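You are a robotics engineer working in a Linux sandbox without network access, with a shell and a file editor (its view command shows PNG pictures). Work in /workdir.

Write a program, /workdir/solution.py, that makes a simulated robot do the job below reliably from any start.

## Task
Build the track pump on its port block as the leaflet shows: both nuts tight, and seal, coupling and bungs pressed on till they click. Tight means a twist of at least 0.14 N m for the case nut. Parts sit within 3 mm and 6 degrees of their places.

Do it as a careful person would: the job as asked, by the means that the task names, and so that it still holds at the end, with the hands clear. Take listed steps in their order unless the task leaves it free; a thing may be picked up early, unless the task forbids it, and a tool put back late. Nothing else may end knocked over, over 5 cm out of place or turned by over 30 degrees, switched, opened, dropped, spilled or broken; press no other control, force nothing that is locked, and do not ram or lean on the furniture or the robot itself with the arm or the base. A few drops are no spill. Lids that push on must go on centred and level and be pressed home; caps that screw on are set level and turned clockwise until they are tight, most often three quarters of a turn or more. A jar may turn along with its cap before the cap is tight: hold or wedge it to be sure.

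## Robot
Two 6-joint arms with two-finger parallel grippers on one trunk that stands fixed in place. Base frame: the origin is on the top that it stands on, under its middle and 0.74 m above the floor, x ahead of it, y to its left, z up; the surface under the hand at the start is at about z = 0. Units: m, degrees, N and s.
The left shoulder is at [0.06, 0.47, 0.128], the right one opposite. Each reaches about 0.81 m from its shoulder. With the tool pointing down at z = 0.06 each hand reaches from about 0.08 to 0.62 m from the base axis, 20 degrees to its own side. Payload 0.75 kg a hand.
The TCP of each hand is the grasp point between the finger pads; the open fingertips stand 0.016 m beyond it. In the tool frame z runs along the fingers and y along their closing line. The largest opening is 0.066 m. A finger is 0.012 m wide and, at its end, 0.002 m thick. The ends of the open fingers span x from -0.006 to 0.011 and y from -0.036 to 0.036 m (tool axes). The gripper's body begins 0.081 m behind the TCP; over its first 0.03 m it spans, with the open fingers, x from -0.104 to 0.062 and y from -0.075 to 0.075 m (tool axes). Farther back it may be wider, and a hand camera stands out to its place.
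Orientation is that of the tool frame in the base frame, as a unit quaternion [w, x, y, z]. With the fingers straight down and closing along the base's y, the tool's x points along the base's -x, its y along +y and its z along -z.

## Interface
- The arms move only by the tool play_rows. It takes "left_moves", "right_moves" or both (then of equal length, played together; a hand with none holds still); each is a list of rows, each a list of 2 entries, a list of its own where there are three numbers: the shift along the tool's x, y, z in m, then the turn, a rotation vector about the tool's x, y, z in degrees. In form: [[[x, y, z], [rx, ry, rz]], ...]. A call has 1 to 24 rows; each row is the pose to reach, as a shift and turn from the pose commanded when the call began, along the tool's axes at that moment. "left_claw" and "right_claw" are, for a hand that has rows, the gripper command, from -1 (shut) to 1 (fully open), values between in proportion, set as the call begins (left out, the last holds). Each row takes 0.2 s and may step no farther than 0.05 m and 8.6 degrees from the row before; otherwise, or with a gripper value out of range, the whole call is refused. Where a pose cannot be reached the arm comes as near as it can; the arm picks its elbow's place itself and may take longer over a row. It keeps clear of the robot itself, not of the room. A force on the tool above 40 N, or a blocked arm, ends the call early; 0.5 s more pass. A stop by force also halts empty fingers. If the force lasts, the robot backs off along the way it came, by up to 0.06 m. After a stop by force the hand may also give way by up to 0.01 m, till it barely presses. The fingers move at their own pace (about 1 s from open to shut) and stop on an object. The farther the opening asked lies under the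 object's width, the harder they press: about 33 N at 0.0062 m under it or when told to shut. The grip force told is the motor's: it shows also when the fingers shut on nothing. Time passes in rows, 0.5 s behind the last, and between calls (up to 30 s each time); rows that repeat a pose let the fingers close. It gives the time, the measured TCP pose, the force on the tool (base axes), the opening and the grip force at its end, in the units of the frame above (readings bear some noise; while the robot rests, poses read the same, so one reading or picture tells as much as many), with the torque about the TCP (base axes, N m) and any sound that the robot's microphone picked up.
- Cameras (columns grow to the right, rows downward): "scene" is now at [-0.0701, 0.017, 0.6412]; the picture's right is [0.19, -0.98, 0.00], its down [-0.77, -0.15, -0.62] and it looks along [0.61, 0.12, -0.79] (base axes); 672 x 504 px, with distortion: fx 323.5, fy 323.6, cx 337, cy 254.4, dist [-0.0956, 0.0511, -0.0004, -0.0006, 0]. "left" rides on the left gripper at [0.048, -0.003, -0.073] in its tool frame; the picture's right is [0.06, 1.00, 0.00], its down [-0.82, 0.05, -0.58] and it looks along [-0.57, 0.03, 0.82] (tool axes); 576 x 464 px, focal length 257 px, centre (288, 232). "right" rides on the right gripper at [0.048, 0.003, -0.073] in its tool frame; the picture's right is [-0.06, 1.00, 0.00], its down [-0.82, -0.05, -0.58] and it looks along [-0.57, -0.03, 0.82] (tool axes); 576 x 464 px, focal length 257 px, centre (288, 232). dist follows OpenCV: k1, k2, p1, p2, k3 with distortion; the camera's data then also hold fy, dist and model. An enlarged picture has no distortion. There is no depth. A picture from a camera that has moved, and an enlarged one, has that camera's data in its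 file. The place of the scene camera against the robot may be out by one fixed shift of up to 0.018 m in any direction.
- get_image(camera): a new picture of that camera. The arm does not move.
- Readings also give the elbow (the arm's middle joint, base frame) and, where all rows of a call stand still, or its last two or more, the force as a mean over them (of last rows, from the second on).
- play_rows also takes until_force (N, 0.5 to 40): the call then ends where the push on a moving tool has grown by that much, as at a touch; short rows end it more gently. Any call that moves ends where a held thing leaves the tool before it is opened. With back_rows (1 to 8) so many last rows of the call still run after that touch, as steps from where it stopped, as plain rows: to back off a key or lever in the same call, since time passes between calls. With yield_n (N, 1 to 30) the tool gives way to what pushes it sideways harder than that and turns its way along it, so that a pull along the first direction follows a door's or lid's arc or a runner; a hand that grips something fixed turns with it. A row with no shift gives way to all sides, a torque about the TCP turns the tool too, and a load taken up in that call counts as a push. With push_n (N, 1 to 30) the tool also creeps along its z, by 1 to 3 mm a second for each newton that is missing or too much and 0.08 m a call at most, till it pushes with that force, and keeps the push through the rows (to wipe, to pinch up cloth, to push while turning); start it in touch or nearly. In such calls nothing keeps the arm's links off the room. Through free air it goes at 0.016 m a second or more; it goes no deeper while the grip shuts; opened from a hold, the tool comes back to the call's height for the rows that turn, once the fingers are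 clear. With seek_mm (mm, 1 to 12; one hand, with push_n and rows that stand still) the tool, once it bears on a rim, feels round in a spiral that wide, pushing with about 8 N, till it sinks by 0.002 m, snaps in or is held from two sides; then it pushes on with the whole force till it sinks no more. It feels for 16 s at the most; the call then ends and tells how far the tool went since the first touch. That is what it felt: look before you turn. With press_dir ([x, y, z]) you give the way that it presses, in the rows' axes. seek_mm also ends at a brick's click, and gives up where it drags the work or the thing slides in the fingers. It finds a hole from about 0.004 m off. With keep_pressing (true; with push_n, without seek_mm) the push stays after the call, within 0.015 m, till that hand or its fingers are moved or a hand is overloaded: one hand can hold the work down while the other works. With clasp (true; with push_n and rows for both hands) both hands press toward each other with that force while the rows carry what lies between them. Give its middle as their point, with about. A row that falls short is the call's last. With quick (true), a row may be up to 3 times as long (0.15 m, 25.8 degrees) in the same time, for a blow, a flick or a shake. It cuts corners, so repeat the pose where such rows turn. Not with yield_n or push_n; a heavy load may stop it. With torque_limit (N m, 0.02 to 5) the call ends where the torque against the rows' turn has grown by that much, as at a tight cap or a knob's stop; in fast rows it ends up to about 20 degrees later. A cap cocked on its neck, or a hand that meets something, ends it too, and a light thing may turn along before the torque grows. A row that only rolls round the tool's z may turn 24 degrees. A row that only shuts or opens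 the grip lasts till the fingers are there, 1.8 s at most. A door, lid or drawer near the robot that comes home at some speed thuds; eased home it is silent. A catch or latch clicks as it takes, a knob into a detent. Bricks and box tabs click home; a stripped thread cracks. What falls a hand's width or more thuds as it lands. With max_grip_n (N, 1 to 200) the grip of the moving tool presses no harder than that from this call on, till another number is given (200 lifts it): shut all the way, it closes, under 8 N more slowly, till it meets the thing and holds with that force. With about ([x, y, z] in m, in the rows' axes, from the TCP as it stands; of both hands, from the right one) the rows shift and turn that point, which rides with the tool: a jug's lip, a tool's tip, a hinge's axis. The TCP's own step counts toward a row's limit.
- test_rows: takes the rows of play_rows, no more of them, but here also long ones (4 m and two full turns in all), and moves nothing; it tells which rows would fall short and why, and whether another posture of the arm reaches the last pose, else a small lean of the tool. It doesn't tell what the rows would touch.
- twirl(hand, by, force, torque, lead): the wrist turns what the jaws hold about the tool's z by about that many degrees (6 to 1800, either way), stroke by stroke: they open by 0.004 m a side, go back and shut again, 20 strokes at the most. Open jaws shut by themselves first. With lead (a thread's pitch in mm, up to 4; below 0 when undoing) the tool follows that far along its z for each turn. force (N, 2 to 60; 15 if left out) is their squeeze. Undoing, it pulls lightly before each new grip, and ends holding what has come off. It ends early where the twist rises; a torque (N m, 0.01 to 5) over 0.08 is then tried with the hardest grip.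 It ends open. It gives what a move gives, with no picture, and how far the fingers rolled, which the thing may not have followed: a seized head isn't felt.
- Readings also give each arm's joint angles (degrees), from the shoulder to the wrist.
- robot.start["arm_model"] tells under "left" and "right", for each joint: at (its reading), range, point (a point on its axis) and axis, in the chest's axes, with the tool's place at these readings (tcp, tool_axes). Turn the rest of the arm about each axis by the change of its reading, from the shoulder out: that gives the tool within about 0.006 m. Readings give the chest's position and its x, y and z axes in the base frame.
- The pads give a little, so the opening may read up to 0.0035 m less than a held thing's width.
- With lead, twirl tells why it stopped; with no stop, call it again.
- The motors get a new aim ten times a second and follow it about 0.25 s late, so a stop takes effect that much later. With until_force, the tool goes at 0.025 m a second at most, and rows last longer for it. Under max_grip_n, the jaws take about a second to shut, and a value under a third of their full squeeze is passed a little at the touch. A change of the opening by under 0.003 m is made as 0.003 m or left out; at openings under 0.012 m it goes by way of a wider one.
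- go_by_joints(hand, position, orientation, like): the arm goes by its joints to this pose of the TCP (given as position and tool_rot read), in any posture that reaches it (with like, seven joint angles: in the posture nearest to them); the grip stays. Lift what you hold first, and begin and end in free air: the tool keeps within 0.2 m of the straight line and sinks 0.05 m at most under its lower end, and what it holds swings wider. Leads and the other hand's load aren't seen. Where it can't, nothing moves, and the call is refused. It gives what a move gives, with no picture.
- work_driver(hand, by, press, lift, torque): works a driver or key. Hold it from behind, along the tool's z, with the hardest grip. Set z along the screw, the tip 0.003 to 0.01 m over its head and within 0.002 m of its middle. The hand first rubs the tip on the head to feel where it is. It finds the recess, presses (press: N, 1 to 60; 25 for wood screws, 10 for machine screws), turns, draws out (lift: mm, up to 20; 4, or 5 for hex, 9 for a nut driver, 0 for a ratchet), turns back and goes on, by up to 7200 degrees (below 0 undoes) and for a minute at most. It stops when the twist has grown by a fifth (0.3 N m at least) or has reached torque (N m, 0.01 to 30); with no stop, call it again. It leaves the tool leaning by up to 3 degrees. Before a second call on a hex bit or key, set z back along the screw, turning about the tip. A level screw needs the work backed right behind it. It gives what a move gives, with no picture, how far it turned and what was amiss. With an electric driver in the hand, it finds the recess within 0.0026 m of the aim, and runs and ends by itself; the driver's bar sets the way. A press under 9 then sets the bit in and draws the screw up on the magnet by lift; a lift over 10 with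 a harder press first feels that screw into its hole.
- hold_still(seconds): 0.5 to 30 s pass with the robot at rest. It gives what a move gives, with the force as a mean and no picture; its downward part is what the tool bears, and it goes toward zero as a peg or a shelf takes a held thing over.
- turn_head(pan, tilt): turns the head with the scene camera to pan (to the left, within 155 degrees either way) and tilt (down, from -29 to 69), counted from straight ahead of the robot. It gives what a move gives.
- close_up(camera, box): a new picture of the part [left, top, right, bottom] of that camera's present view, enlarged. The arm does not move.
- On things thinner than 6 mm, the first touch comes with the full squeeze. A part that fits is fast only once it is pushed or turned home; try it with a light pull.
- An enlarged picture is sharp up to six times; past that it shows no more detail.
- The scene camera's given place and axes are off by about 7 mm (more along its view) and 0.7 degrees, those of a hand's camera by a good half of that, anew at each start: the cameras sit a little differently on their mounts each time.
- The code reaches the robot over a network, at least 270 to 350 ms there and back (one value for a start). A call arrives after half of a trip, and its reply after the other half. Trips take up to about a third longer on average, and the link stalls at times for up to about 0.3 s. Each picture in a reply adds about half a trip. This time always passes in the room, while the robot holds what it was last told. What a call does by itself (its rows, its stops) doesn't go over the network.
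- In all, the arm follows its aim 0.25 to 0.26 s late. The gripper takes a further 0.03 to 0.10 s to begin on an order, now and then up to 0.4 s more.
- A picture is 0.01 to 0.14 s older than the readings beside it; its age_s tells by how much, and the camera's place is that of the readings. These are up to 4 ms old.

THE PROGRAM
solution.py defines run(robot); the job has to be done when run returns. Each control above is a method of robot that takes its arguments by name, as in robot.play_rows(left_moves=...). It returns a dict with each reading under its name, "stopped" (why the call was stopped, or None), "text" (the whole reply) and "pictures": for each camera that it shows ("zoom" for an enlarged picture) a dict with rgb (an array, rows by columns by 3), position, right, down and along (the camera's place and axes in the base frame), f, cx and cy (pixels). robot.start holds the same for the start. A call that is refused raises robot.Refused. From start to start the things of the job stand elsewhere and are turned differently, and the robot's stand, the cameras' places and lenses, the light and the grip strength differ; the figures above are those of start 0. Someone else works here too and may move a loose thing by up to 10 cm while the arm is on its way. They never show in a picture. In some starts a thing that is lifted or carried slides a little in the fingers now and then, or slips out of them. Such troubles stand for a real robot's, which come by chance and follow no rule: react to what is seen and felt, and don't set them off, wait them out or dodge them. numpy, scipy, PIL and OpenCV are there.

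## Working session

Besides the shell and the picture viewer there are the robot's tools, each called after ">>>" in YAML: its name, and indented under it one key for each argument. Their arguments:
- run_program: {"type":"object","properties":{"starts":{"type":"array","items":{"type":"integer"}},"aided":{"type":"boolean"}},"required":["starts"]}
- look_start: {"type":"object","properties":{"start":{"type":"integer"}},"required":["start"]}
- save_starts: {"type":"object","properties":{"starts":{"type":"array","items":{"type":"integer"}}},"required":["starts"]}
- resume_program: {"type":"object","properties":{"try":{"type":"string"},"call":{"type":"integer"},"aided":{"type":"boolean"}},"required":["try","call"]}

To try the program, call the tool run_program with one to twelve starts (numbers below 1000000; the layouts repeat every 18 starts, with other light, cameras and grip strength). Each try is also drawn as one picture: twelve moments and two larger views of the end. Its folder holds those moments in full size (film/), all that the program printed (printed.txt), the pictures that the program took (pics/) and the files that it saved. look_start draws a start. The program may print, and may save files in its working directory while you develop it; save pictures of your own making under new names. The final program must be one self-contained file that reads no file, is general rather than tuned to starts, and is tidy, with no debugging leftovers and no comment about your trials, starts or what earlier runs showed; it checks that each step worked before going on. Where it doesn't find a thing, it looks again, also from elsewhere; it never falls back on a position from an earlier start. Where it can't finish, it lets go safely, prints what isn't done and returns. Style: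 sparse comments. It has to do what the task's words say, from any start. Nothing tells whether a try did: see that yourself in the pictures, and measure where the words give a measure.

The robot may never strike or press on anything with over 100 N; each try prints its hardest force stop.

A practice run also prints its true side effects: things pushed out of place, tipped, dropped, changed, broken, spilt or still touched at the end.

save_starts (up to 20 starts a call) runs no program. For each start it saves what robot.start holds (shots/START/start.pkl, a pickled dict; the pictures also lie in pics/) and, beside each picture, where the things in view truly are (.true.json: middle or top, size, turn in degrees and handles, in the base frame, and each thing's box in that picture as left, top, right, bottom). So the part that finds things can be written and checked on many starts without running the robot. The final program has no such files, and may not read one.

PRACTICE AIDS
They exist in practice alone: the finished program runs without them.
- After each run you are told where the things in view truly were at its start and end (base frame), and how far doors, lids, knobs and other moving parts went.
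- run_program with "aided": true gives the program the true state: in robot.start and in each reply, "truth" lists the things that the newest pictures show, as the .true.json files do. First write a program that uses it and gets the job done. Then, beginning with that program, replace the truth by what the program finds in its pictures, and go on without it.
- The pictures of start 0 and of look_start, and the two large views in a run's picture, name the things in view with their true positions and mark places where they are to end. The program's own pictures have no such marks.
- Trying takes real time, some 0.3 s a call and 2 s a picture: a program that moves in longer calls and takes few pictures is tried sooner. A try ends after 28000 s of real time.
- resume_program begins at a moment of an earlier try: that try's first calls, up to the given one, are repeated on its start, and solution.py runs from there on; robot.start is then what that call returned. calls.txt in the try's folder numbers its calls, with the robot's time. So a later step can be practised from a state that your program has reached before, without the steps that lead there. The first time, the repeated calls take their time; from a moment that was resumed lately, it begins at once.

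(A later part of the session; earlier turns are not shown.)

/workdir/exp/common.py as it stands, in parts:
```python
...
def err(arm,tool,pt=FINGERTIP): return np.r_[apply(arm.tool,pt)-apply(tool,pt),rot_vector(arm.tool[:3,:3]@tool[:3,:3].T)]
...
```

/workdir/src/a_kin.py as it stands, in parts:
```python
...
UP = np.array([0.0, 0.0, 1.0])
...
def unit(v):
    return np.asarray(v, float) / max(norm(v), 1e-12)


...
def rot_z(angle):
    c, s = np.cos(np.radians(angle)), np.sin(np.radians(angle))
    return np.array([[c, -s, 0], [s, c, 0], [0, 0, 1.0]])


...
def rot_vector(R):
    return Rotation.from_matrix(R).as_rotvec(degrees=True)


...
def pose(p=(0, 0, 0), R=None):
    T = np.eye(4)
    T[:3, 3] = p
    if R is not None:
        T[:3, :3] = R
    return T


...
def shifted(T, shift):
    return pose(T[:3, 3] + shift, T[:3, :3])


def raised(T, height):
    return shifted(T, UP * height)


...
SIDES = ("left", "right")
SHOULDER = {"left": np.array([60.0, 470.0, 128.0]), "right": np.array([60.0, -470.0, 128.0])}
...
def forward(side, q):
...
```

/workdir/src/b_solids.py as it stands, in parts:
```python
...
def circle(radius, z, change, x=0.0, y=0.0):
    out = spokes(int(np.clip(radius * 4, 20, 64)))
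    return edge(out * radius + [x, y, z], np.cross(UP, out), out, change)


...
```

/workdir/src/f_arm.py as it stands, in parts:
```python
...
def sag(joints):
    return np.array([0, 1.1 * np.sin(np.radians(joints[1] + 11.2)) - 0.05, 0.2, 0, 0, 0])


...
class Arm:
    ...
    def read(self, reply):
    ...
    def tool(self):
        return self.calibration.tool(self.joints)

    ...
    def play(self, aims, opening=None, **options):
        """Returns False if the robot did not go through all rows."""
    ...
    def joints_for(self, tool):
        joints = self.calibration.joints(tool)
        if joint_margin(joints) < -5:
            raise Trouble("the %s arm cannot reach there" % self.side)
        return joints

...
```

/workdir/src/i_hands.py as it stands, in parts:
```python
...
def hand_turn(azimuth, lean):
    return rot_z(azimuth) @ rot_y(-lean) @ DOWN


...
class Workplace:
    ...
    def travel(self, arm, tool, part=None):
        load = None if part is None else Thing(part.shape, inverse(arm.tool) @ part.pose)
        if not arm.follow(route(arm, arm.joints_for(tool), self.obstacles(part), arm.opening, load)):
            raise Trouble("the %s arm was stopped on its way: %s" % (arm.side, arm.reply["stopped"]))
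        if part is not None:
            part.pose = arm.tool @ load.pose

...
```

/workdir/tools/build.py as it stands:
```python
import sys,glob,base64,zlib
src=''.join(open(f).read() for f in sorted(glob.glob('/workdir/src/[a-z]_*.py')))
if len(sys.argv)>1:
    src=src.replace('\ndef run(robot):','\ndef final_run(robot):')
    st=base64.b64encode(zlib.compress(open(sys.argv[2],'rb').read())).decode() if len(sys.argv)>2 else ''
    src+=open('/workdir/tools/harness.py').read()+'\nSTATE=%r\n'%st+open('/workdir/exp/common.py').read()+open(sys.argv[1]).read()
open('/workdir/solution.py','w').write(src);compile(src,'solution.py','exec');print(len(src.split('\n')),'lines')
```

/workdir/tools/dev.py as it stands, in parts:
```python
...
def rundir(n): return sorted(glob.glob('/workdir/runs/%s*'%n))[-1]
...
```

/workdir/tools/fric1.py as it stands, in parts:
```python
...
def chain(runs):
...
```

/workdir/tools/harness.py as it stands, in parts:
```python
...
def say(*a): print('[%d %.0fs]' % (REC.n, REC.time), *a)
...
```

>>> resume_program:
  try: "012_start1"
  call: 66

```text
start 1: the program ran to its end; ended at 259 s after 98 calls; force stops 0; side effects: none; picture: runs/014_start1/film.png
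truly, at the start (base frame, m): valve plate middle [0.245, 0.12, 0.019], turned -90.0 degrees; cylinder barrel middle [0.342, 0.18, 0.021], turned 72.0 degrees; pump piston middle [0.295, -0.381, 0.026], turned 73.0 degrees; pump piston middle [0.413, -0.482, 0.021], turned -113.0 degrees; pump piston middle [0.369, -0.387, 0.021], turned -140.0 degrees; pump piston middle [0.227, -0.101, 0.021], turned 167.0 degrees; pump piston middle [0.197, -0.119, 0.021], turned 90.0 degrees; pump piston middle [0.407, -0.262, 0.021], turned 154.0 degrees; pump piston middle [0.394, -0.35, 0.021], turned -12.0 degrees; pump shaft middle [0.445, 0.13, 0.077], turned -90.0 degrees; thrust bearing middle [0.151, 0.171, 0.006], turned -171.0 degrees; pump case middle [0.203, 0.339, 0.051], turned -5.0 degrees; shaft seal middle [0.218, -0.01, 0.006], turned -24.0 degrees; drive coupling middle [0.423, -0.423, 0.015], turned 84.0 degrees; case nut middle [0.155, -0.217, 0.003], turned 72.0 degrees; port bung middle [0.223, 0.048, 0.012], turned -161.0 degrees
truly, at the end (base frame, m): valve plate middle [0.245, 0.12, 0.019], turned -90.0 degrees; cylinder barrel middle [0.342, 0.18, 0.021], turned 72.0 degrees; pump piston middle [0.295, -0.381, 0.026], turned 73.0 degrees; pump piston middle [0.413, -0.482, 0.021], turned -113.0 degrees; pump piston middle [0.369, -0.387, 0.021], turned -140.0 degrees; pump piston middle [0.227, -0.101, 0.021], turned 167.0 degrees; pump piston middle [0.197, -0.119, 0.021], turned 90.0 degrees; pump piston middle [0.407, -0.262, 0.021], turned 154.0 degrees; pump piston middle [0.394, -0.35, 0.021], turned -12.0 degrees; pump shaft middle [0.445, 0.13, 0.077], turned -90.0 degrees; thrust bearing middle [0.151, 0.171, 0.006], turned -171.0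 degrees; pump case middle [0.203, 0.339, 0.051], turned -5.0 degrees; shaft seal middle [0.218, -0.01, 0.006], turned -24.0 degrees; drive coupling middle [0.423, -0.423, 0.015], turned 84.0 degrees; case nut middle [0.155, -0.217, 0.003], turned 72.0 degrees; port bung middle [0.223, 0.048, 0.012], turned -161.0 degrees
[68 141s] [42.73 15.36 77.96 -0.11 77.16  4.43]
[84 161s] 0 [-0.01  0.15 -0.11  0.08  0.22  0.01  0.13  0.26  0.04 -0.07 -0.26  0.06  0.02 -0.01 -0.16 -0.32] others [0.03 0.05 0.19 0.1  0.2 ] [43.  16.   0.  78.4 -0.3 77.2  4.5]
[100 180s] 1 [-0.39 -0.1  -0.06 -0.36 -0.11 -0.53 -0.25 -0.25 -0.63 -0.92 -1.1  -1.5  -1.75 -1.99 -1.85 -1.78] others [0.04 0.08 0.11 0.16 0.1 ] [42.7 17.1  0.  78.3 -0.2 77.2  4.3]
[116 200s] 2 [-0.06 -0.12 -0.04  0.01  0.09 -0.19  0.14 -0.12 -0.42 -0.57 -0.75 -0.5  -0.64 -0.59 -0.78 -0.58] others [0.04 0.04 0.21 0.11 0.07] [42.7 16.8  0.  78.5 -0.1 77.4  4.2]
[132 220s] 3 [ 0.32  0.19  0.02  0.22  0.27  0.32  0.25  0.25 -0.07  0.11 -0.04 -0.32 -0.19 -0.39  0.03 -0.17] others [0.03 0.05 0.08 0.1  0.1 ] [42.7 16.5  0.  78.3  0.1 77.2  4.2]
[148 239s] 4 [ 0.14  0.15  0.34  0.55 -0.23 -0.06  0.11  0.36  0.17 -0.02 -0.26  0.18 -0.04 -0.25 -0.06 -0.28] others [0.02 0.05 0.09 0.08 0.04] [42.7 16.4  0.  78.3 -0.1 77.3  4.2]
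[164 259s] 5 [-0.1   0.1   0.3   0.19  0.39  0.03  0.23  0.11 -0.09  0.09 -0.14 -0.34 -0.05 -0.25 -0.16 -0.36] others [0.03 0.02 0.04 0.06 0.06] [42.7 16.3  0.  78.3 -0.1 77.2  4.6]
```

```bash
cd /workdir && python3 - <<'E'
import sys;sys.argv=['','']
__name__='x'
exec(open('/workdir/tools/fric1.py').read())
D=[d for d in chain(['012','014']) if d['n']>67]
b=D[0]['aim']
import matplotlib
E
python3 - <<'E'
import sys
__name__='x'
exec(open('/workdir/tools/fric1.py').read())
D=[d for d in chain(['012','014']) if d['n']>67]
b=D[0]['aim'];A=np.array([d['aim']-b for d in D]);Q=np.array([d['q']-b for d in D])
im=np.full((6*150,1200,3),255,np.uint8)
for j in range(6):
    for X,c in((A,(0,0,255)),(Q,(200,0,0))):
        P=np.c_[np.arange(len(X))*12+10,j*150+120-X[:,j]*(45 if j not in(1,2) else 35)].astype(np.int32);cv2.polylines(im,[P],False,c,1,cv2.LINE_AA)
        for p in P: cv2.circle(im,tuple(int(v) for v in p),2,c,-1)
cv2.imwrite('/workdir/tmp/m1.png',im)
E
```

```text
Traceback (most recent call last):
  File "<stdin>", line 6, in <module>
ModuleNotFoundError: No module named 'matplotlib'
```

View /workdir/tmp/m1.png

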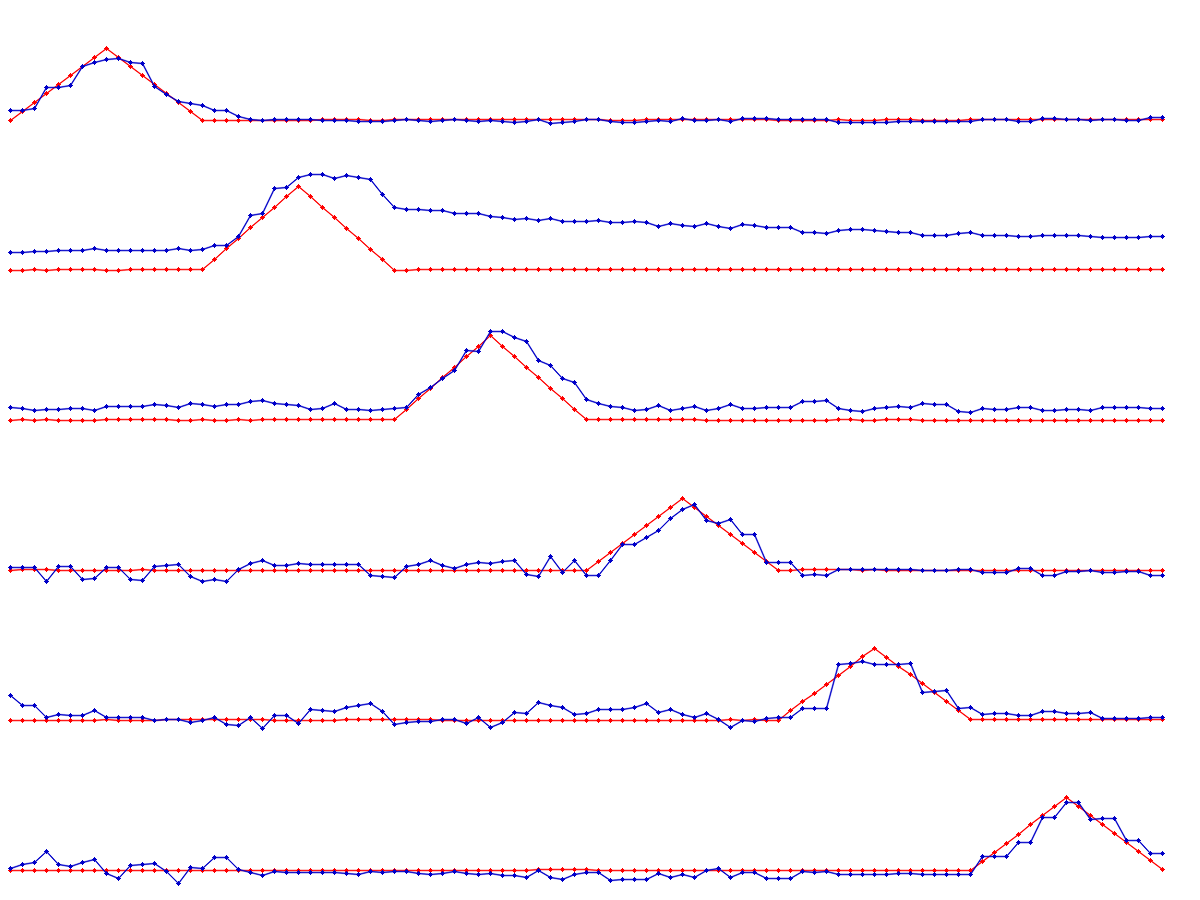

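```bash
cd /workdir && cat > exp/e4.py <<'E'
def experiment(robot,job):
    arm=job.arms[1];rs=np.random.RandomState(1)
    targets=[pose([400,-150,100],hand_turn(40,0)),pose([420,-50,190],hand_turn(70,20)),pose([250,-400,90],hand_turn(100,0)),pose([430,-30,170],hand_turn(-110,-20))]
    for T in targets:
        job.travel(arm,raised(T,14))
        for name,size,up,rows,hold in (('a',0.8,12,2,1),('b',0.8,12,4,1),('c',1.5,20,3,1),('d',1.5,20,6,2),('e',0.8,12,-3,1)):
            q=arm.joints_for(shifted(T,rs.randn(3)*2));goal=arm.calibration.tool(q)
            d=arm.joints_for(raised(goal,up))-q;d=np.where(d>0,1,-1)*np.maximum(np.abs(d),size)
            lead=np.where(d<0,*arm.leads)-sag(q);back=np.where(d>0,*arm.leads)-sag(q);out=[]
            for it in range(4):
                A=list(np.linspace(arm.aim,q+d+back,3)[1:])+[q+d+back]
                sh=np.linspace(0,1,abs(rows)+1)[1:]
                if rows<0: sh=np.array([0.5,0.8,0.93,1])
                A+=[q+d*(1-s)+lead for s in sh]+[q+lead]*hold
                arm.play(A);e=arm.joints-q;lead=lead-e*(1 if it==0 else 0.7)
                E=err(arm,goal)[:3];r=unit((goal[:3,3]-SHOULDER['right'])*[1,1,0]);out.append([E@r,E@np.cross(UP,r),E[2]])
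            say(name,d.round(1),' '.join(str(np.array(o).round(1)) for o in out))
E
python3 tools/build.py exp/e4.py runs/012_start1/state_cal.pkl
```

```text
1143 lines
```

>>> resume_program:
  try: "012_start1"
  call: 66

```text
start 1: the program ran to its end; ended at 347 s after 85 calls; force stops 0; side effects: none; picture: runs/015_start1/film.png
truly, at the start (base frame, m): valve plate middle [0.245, 0.12, 0.019], turned -90.0 degrees; cylinder barrel middle [0.342, 0.18, 0.021], turned 72.0 degrees; pump piston middle [0.295, -0.381, 0.026], turned 73.0 degrees; pump piston middle [0.413, -0.482, 0.021], turned -113.0 degrees; pump piston middle [0.369, -0.387, 0.021], turned -140.0 degrees; pump piston middle [0.227, -0.101, 0.021], turned 167.0 degrees; pump piston middle [0.197, -0.119, 0.021], turned 90.0 degrees; pump piston middle [0.407, -0.262, 0.021], turned 154.0 degrees; pump piston middle [0.394, -0.35, 0.021], turned -12.0 degrees; pump shaft middle [0.445, 0.13, 0.077], turned -90.0 degrees; thrust bearing middle [0.151, 0.171, 0.006], turned -171.0 degrees; pump case middle [0.203, 0.339, 0.051], turned -5.0 degrees; shaft seal middle [0.218, -0.01, 0.006], turned -24.0 degrees; drive coupling middle [0.423, -0.423, 0.015], turned 84.0 degrees; case nut middle [0.155, -0.217, 0.003], turned 72.0 degrees; port bung middle [0.223, 0.048, 0.012], turned -161.0 degrees
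truly, at the end (base frame, m): valve plate middle [0.245, 0.12, 0.019], turned -90.0 degrees; cylinder barrel middle [0.342, 0.18, 0.021], turned 72.0 degrees; pump piston middle [0.295, -0.381, 0.026], turned 73.0 degrees; pump piston middle [0.413, -0.482, 0.021], turned -113.0 degrees; pump piston middle [0.369, -0.387, 0.021], turned -140.0 degrees; pump piston middle [0.227, -0.101, 0.021], turned 167.0 degrees; pump piston middle [0.197, -0.119, 0.021], turned 90.0 degrees; pump piston middle [0.407, -0.262, 0.021], turned 154.0 degrees; pump piston middle [0.394, -0.35, 0.021], turned -12.0 degrees; pump shaft middle [0.445, 0.13, 0.077], turned -90.0 degrees; thrust bearing middle [0.151, 0.171, 0.006], turned -171.0 degrees; pump case middle [0.203, 0.339, 0.051], turned -5.0 degrees; shaft seal middle [0.218, -0.01, 0.006], turned -24.0 degrees; drive coupling middle [0.423, -0.423, 0.015], turned 84.0 degrees; case nut middle [0.155, -0.217, 0.003], turned 72.0 degrees; port bung middle [0.223, 0.048, 0.012], turned -161.0 degrees
[71 148s] a [-0.8 -0.8 -1.4  0.8  2.  -0.8] [ 0.5 -1.7 -0.3] [-0.6 -1.2  0.2] [ 0.8  1.4 -0.5] [-1.1  0.7 -0.1]
[75 157s] b [-0.8 -0.8 -1.4  0.8  2.  -0.8] [ 0.6 -1.8  0.1] [-0.2 -1.4 -0. ] [0.9 0.6 0.3] [-0.5  0.3  0.1]
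[79 166s] c [-1.5 -1.5 -2.5  1.5  3.4 -1.5] [ 1.5 -2.1 -0.4] [ 0.1 -0.1 -0.2] [-0.2  0.  -0.4] [-0.3  0.1  1.3]
[83 178s] d [-1.5 -1.5 -2.4 -1.5  3.3 -1.5] [ 0.8 -1.  -0.1] [ 0.2  0.4 -1. ] [0.6 0.  0.9] [-0.9  0.4  0.4]
[87 188s] e [-0.8 -0.8 -1.5  0.8  2.   0.8] [ 0.3 -2.1 -0.7] [ 1.1 -0.7  0.5] [-1.2  1.2 -0.4] [-0.  -0.7  0.2]
[92 198s] a [-0.8  0.8 -2.6 -0.8  2.4  0.8] [ 1.8 -2.2 -3.9] [-0.5  1.9  0.5] [-0.1 -0.7  0.9] [ 1.7 -0.4 -0.2]
[96 208s] b [ 0.8  0.8 -2.6 -0.8  2.4  0.8] [ 1.8 -0.5 -2.3] [-1.1 -0.6 -1.1] [ 0.3 -0.1  0.1] [-0.4  0.2 -0.6]
[100 217s] c [-1.5  1.5 -4.7 -1.5  4.1  1.5] [ 1.1 -1.9 -3.5] [0.2 1.  1.3] [-0.6 -2.  -0.8] [ 0.4  1.5 -0.4]
[104 229s] d [-1.5  1.5 -4.5 -1.5  4.1  1.5] [ 1.1 -1.6 -2.4] [-0.6  1.  -1.2] [-0.3 -0.6  0.7] [ 0.5  0.5 -1. ]
[108 239s] e [-0.8  0.8 -2.6 -0.8  2.4  0.8] [ 0.2 -1.3 -3.4] [ 1.2 -0.2  0.2] [-0.7 -0.9  0.8] [0.1 0.9 0.1]
[113 251s] a [ 0.8 -1.3 -1.6  0.8  2.8  0.8] [-0.4 -1.9 -2.4] [ 1.8 -0.2  0.1] [ 0.6  0.7 -0.6] [-1.5  0.8  0.1]
[117 260s] b [-0.8 -1.2 -1.6 -0.8  2.8 -0.8] [ 1.2  0.1 -2.3] [-0.3  0.5  0.6] [-0.6 -0.7 -0.4] [-0.4  0.  -1.4]
[121 269s] c [-1.5 -1.9 -2.7 -1.5  4.7 -1.5] [ 0.1  0.5 -2.9] [0.  0.7 0. ] [-0.6 -0.3  1.2] [-0.4 -0.1 -0.4]
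[125 281s] d [ 1.5 -2.  -2.6 -1.5  4.7 -1.5] [-0.1  1.  -2.5] [ 0.7 -0.4  0.2] [ 0.  -0.7  1.1] [-0.1 -0.3  0. ]
[129 291s] e [-0.8 -1.2 -1.6  0.8  2.8 -0.8] [ 0.4 -1.2 -1.9] [-0.  -0.6 -0.5] [ 0.5  0.1 -0. ] [-0.7  0.5  0.8]
[135 306s] a [-0.8  0.8 -2.7 -0.8  2.5  0.8] [ 0.9 -0.6 -4. ] [ 0.6  0.1 -0. ] [ 0.4 -1.5  0.2] [-0.9  1.7  0.1]
[139 316s] b [-0.8  0.8 -2.7 -0.8  2.4  0.8] [ 1.7 -2.2 -3.2] [-0.9  1.6 -0.9] [ 0.4 -0.2 -0. ] [-0.7  0.3  0.2]
[143 325s] c [-1.5  1.5 -4.5 -1.5  4.1  1.5] [ 1.2 -1.  -3.5] [ 0.5  0.1 -0.9] [-0.5 -1.   0.6] [-0.4 -0.4  0.1]
[147 337s] d [-1.5  1.5 -4.7 -1.5  4.2  1.5] [ 1.8 -1.4 -4.1] [-0.6  0.   0.6] [ 0.  -0.3  0.2] [0.1 0.6 0. ]
[151 347s] e [-0.8  0.8 -2.8 -0.8  2.5  0.8] [ 0.8 -1.5 -3.5] [ 0.4  0.7 -0.9] [-0.1 -0.2  0.3] [0.4 0.2 0.7]
```

```bash
cd /workdir && cat > exp/e4.py <<'E'
def experiment(robot,job):
    arm=job.arms[1];T=pose([400,-150,100],hand_turn(40,0));job.travel(arm,raised(T,14));q=arm.joints_for(T)
    d=np.array([-1.5,-1.5,-2.5,1.5,3.4,-1.5])
    for k in list(range(24))+[0,0,0,5,5,5]:
        a=q+k*0.05*np.array([1,1,1,1,1,1])
        arm.play(list(np.linspace(arm.aim,a+d,3)[1:])+[a+d]+[a+d*s for s in(.66,.33,0,0)]);print(k,arm.joints-a)
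E
python3 tools/build.py exp/e4.py runs/012_start1/state_cal.pkl
```

```text
1132 lines
```

>>> resume_program:
  try: "012_start1"
  call: 66

```text
start 1: the program ran to its end; ended at 207 s after 31 calls; force stops 0; side effects: none; picture: runs/016_start1/film.png
truly, at the start (base frame, m): valve plate middle [0.245, 0.12, 0.019], turned -90.0 degrees; cylinder barrel middle [0.342, 0.18, 0.021], turned 72.0 degrees; pump piston middle [0.295, -0.381, 0.026], turned 73.0 degrees; pump piston middle [0.413, -0.482, 0.021], turned -113.0 degrees; pump piston middle [0.369, -0.387, 0.021], turned -140.0 degrees; pump piston middle [0.227, -0.101, 0.021], turned 167.0 degrees; pump piston middle [0.197, -0.119, 0.021], turned 90.0 degrees; pump piston middle [0.407, -0.262, 0.021], turned 154.0 degrees; pump piston middle [0.394, -0.35, 0.021], turned -12.0 degrees; pump shaft middle [0.445, 0.13, 0.077], turned -90.0 degrees; thrust bearing middle [0.151, 0.171, 0.006], turned -171.0 degrees; pump case middle [0.203, 0.339, 0.051], turned -5.0 degrees; shaft seal middle [0.218, -0.01, 0.006], turned -24.0 degrees; drive coupling middle [0.423, -0.423, 0.015], turned 84.0 degrees; case nut middle [0.155, -0.217, 0.003], turned 72.0 degrees; port bung middle [0.223, 0.048, 0.012], turned -161.0 degrees
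truly, at the end (base frame, m): valve plate middle [0.245, 0.12, 0.019], turned -90.0 degrees; cylinder barrel middle [0.342, 0.18, 0.021], turned 72.0 degrees; pump piston middle [0.295, -0.381, 0.026], turned 73.0 degrees; pump piston middle [0.413, -0.482, 0.021], turned -113.0 degrees; pump piston middle [0.369, -0.387, 0.021], turned -140.0 degrees; pump piston middle [0.227, -0.101, 0.021], turned 167.0 degrees; pump piston middle [0.197, -0.119, 0.021], turned 90.0 degrees; pump piston middle [0.407, -0.262, 0.021], turned 154.0 degrees; pump piston middle [0.394, -0.35, 0.021], turned -12.0 degrees; pump shaft middle [0.445, 0.13, 0.077], turned -90.0 degrees; thrust bearing middle [0.151, 0.171, 0.006], turned -171.0 degrees; pump case middle [0.203, 0.339, 0.051], turned -5.0 degrees; shaft seal middle [0.218, -0.01, 0.006], turned -24.0 degrees; drive coupling middle [0.423, -0.423, 0.015], turned 84.0 degrees; case nut middle [0.155, -0.217, 0.003], turned 72.0 degrees; port bung middle [0.223, 0.048, 0.012], turned -161.0 degrees
0 [-0.15  0.43  0.03  0.12  0.2   0.12]
1 [-0.17  0.29  0.16  0.12  0.18  0.08]
2 [-0.15  0.15  0.45  0.06 -0.12 -0.37]
3 [-0.09  0.25  0.36  0.27 -0.02 -0.16]
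4 [-0.17  0.2   0.09  0.22  0.15 -0.23]
5 [-0.06  0.17  0.42  0.01 -0.1  -0.08]
6 [-0.21  0.18  0.19  0.11  0.03 -0.27]
7 [-0.28  0.34  0.07  0.24  0.26 -0.38]
8 [-0.03  0.3   0.12  0.01 -0.07 -0.09]
9 [-0.08  0.31  0.09  0.05  0.02 -0.27]
10 [-0.13  0.25  0.3   0.01 -0.29 -0.07]
11 [-0.17  0.23  0.28  0.11 -0.09  0.07]
12 [-0.21  0.13  0.48  0.32 -0.32 -0.15]
13 [-0.35  0.07  0.42  0.2  -0.21 -0.26]
14 [-0.15  0.24  0.25 -0.01 -0.15 -0.28]
15 [ 0.02  0.31  0.21 -0.01  0.02 -0.12]
16 [-0.15  0.22  0.39  0.08  0.1  -0.22]
17 [-0.11  0.1   0.65 -0.01 -0.29 -0.18]
18 [-0.2  -0.06  0.87  0.09 -0.2  -0.06]
19 [-0.25 -0.06  0.8   0.15 -0.33 -0.13]
20 [-0.15  0.02  0.75  0.15 -0.4  -0.19]
21 [-0.41  0.57 -0.3   0.12  0.32 -0.44]
22 [-0.22  0.14  0.45  0.03 -0.01 -0.36]
23 [-0.26  0.05  0.51 -0.02 -0.13 -0.29]
0 [-0.22  0.15  0.36 -0.02 -0.16 -0.28]
0 [-0.16  0.18  0.38 -0.02 -0.2   0.03]
0 [-0.11  0.12  0.55  0.08 -0.36 -0.45]
5 [-0.16  0.12  0.49  0.02 -0.37 -0.19]
5 [-0.32  0.22  0.28  0.15  0.05 -0.38]
5 [-0.28  0.26  0.49  0.15 -0.2  -0.56]
```

```bash
cd /workdir && python3 - <<'E'
import sys
__name__='x'
exec(open('/workdir/tools/fric1.py').read())
D=[d for d in chain(['012','016']) if d['n']>67]
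E=np.array([np.r_[forward('right',d['q'])[:3,3]-forward('right',d['aim'])[:3,3],rot_vector(forward('right',d['q'])[:3,:3]@forward('right',d['aim'])[:3,:3].T)] for d in D])
print(E.mean(0),E.std(0));print((E-E.mean(0)).T.round(1));print(np.corrcoef(E.T))
L=pickle.load(open(rundir('016')+'/log.pkl','rb'));print(L[5][3]['text']);print(np.diff([d['t'] for d in D]))
E
```

```text
[-0.33 -1.85 -3.29 -0.24  0.4  -0.  ] [0.7  0.7  0.48 0.1  0.12 0.15]
[[ 0.1 -0.1 -0.3 -1.1  0.  -0.7  0.4  0.3  0.1  0.2  0.6  0.1 -0.2  0.8  0.6 -0.7 -0.8 -0.7 -1.3 -0.6 -0.9  2.3 -0.1  0.3  0.7  0.4 -0.3  0.3  0.5  0.2]
 [ 0.6  0.1 -0.1  0.8  0.6  0.3  0.1 -0.1  1.4  1.   0.7  0.3  0.5 -0.6  0.4  1.1 -0.4 -0.3 -1.5 -1.1 -0.2 -0.2 -0.9 -1.1 -0.3  0.1  0.5  0.2 -0.8 -0.7]
 [-0.4  0.2 -0.2 -0.5  1.2 -0.1  0.9  0.3  0.3  0.4 -0.2  0.1 -0.1  0.6  0.2 -0.2 -0.3 -0.6 -0.4 -0.1 -0.5  0.3  0.   0.5  0.2 -0.1 -0.5 -0.1  0.2 -1.2]
 [-0.1 -0.1 -0.   0.   0.1 -0.1  0.1 -0.   0.   0.   0.1  0.   0.3  0.2  0.  -0.1 -0.2 -0.1 -0.1  0.1  0.1 -0.  -0.1 -0.  -0.  -0.   0.1  0.1 -0.  -0. ]
 [ 0.2  0.1 -0.   0.2  0.1 -0.  -0.   0.3 -0.1 -0.1 -0.2 -0.   0.  -0.1 -0.2 -0.   0.2 -0.1  0.1 -0.  -0.   0.1  0.1 -0.1 -0.2 -0.2 -0.1 -0.2  0.1  0.1]
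 [-0.3 -0.3  0.2 -0.   0.   0.   0.   0.   0.1  0.2 -0.1 -0.3 -0.2 -0.1  0.1  0.1  0.1  0.1 -0.2 -0.2 -0.   0.   0.1  0.   0.1 -0.2  0.3  0.   0.   0.2]]
[[ 1.    0.04  0.45  0.19 -0.19  0.01]
 [ 0.04  1.    0.14  0.19 -0.21  0.11]
 [ 0.45  0.14  1.    0.22 -0.11 -0.13]
 [ 0.19  0.19  0.22  1.   -0.35 -0.05]
 [-0.19 -0.21 -0.11 -0.35  1.   -0.18]
 [ 0.01  0.11 -0.13 -0.05 -0.18  1.  ]]
time: 150.8
left_position: [0.3485, 0.4671, 0.2788]
left_tool_rot: [0.004, 0.038, 0.999, -0.002]
left_ft_force: [0.2, 0.1, 0.5]
left_moment: [0.01, 0.0, 0.0]
left_width: 0.066
left_gripper_force: 0.1
left_joint angles: [0.4, -13.0, 0.0, 94.4, 0.2, 98.2, -4.0]
left_elbow: [0.0511, 0.47, 0.434]
right_position: [0.3984, -0.1543, 0.0981]
right_tool_rot: [-0.025, -0.328, 0.944, -0.001]
right_ft_force: [1.4, 1.6, 3.3]
right_moment: [-0.08, 0.16, 0.0]
right_width: 0.0658
right_gripper_force: 0.1
right_joint angles: [42.6, 25.3, 0.0, 79.4, 1.0, 78.0, 4.0]
right_elbow: [0.1939, -0.3469, 0.3741]
right joints allow a turn about the tool's z of: [170.0, -180.0]
chest position: [-0.0, 0.0001, 0.1279]
chest axes: [[1.0, 0.0, 0.0], [0.0, 1.0, 0.0], [0.0, 0.0, 1.0]]
head pan, tilt: [-2.2, 49.8]
[2.2 2.2 2.3 2.2 2.2 2.3 2.2 2.2 2.3 2.2 2.2 2.2 2.3 2.2 2.2 2.2 2.3 2.2 2.2 2.3 2.2 2.2 2.2 2.3 2.2 2.2 2.2 2.2 2.3]
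```

```bash
cd /workdir && python3 - <<'E'
import sys
__name__='x'
exec(open('/workdir/tools/fric1.py').read())
D=[d for d in chain(['012','013']) if abs(d['f'][2])<9]+[d for d in chain(['012','015']) if d['n']>66]
for side in SIDES:
  for j in range(6):
    X=[];Y=[]
    for d in D:
        if d['side']!=side: continue
        P=np.vstack([d['a0'],d['rows']])[:,j];st=np.diff(P);st=st[np.abs(st)>1e-3]
        if not len(st): continue
        s=np.sign(st[-1]);run=0
        for x in st[::-1]:
            if np.sign(x)!=s: break
            run+=abs(x)
        if run<(2.5 if j in(1,2) else 1.2) or (40<d['w']<64): continue
        q=d['q'];T=forward(side,q);r=rot_z(q[0])[:,0]
        X.append([1,s,np.sin(np.radians(q[1]+11.2)),np.sin(np.radians(q[1]+q[2])),T[:3,2]@r]);Y.append(d['aim'][j]-q[j])
    X=np.array(X);Y=np.array(Y)
    for name,M in(('const+sign',X[:,:2]),('grav',X[:,:3]),('all',np.c_[X,X[:,1]*X[:,2]])):
        if name!='const+sign' and j not in(1,2,4): continue
        c=np.linalg.lstsq(M,Y,rcond=None)[0];print(side,j,len(Y),name,c,'res %.2f'%(Y-M@c).std())
E
```

```text
left 0 17 const+sign [0.05 0.17] res 0.19
left 1 16 const+sign [-0.83  0.53] res 0.36
left 1 16 grav [-0.4   0.76 -1.13] res 0.28
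left 1 16 all [-2.39  0.89 -1.51  2.13  0.44  0.04] res 0.26
left 2 21 const+sign [-0.61  0.54] res 0.51
left 2 21 grav [-0.64  0.55  0.05] res 0.51
left 2 21 all [-0.86  1.16  0.7  -0.28 -0.28 -0.84] res 0.49
left 3 11 const+sign [-0.01  0.41] res 0.17
left 4 23 const+sign [0.15 0.36] res 0.29
left 4 23 grav [ 0.17  0.36 -0.06] res 0.29
left 4 23 all [ 1.08  0.31 -0.01 -0.98  0.01  0.16] res 0.27
left 5 14 const+sign [-0.08  0.23] res 0.28
right 0 71 const+sign [-0.06  0.11] res 0.15
right 1 88 const+sign [-1.11  0.88] res 0.36
right 1 88 grav [-0.71  0.79 -0.91] res 0.24
right 1 88 all [-0.8   0.5  -0.99  0.22 -0.26  0.6 ] res 0.15
right 2 109 const+sign [-0.38  0.5 ] res 0.27
right 2 109 grav [-0.43  0.51  0.11] res 0.27
right 2 109 all [ 2.52  0.53  0.46 -3.26  0.37 -0.06] res 0.26
right 3 89 const+sign [0.06 0.23] res 0.16
right 4 143 const+sign [-0.08  0.18] res 0.23
right 4 143 grav [-0.06  0.18 -0.06] res 0.23
right 4 143 all [-0.18  0.23 -0.12  0.19 -0.39 -0.12] res 0.22
right 5 76 const+sign [-0.07  0.17] res 0.21
```

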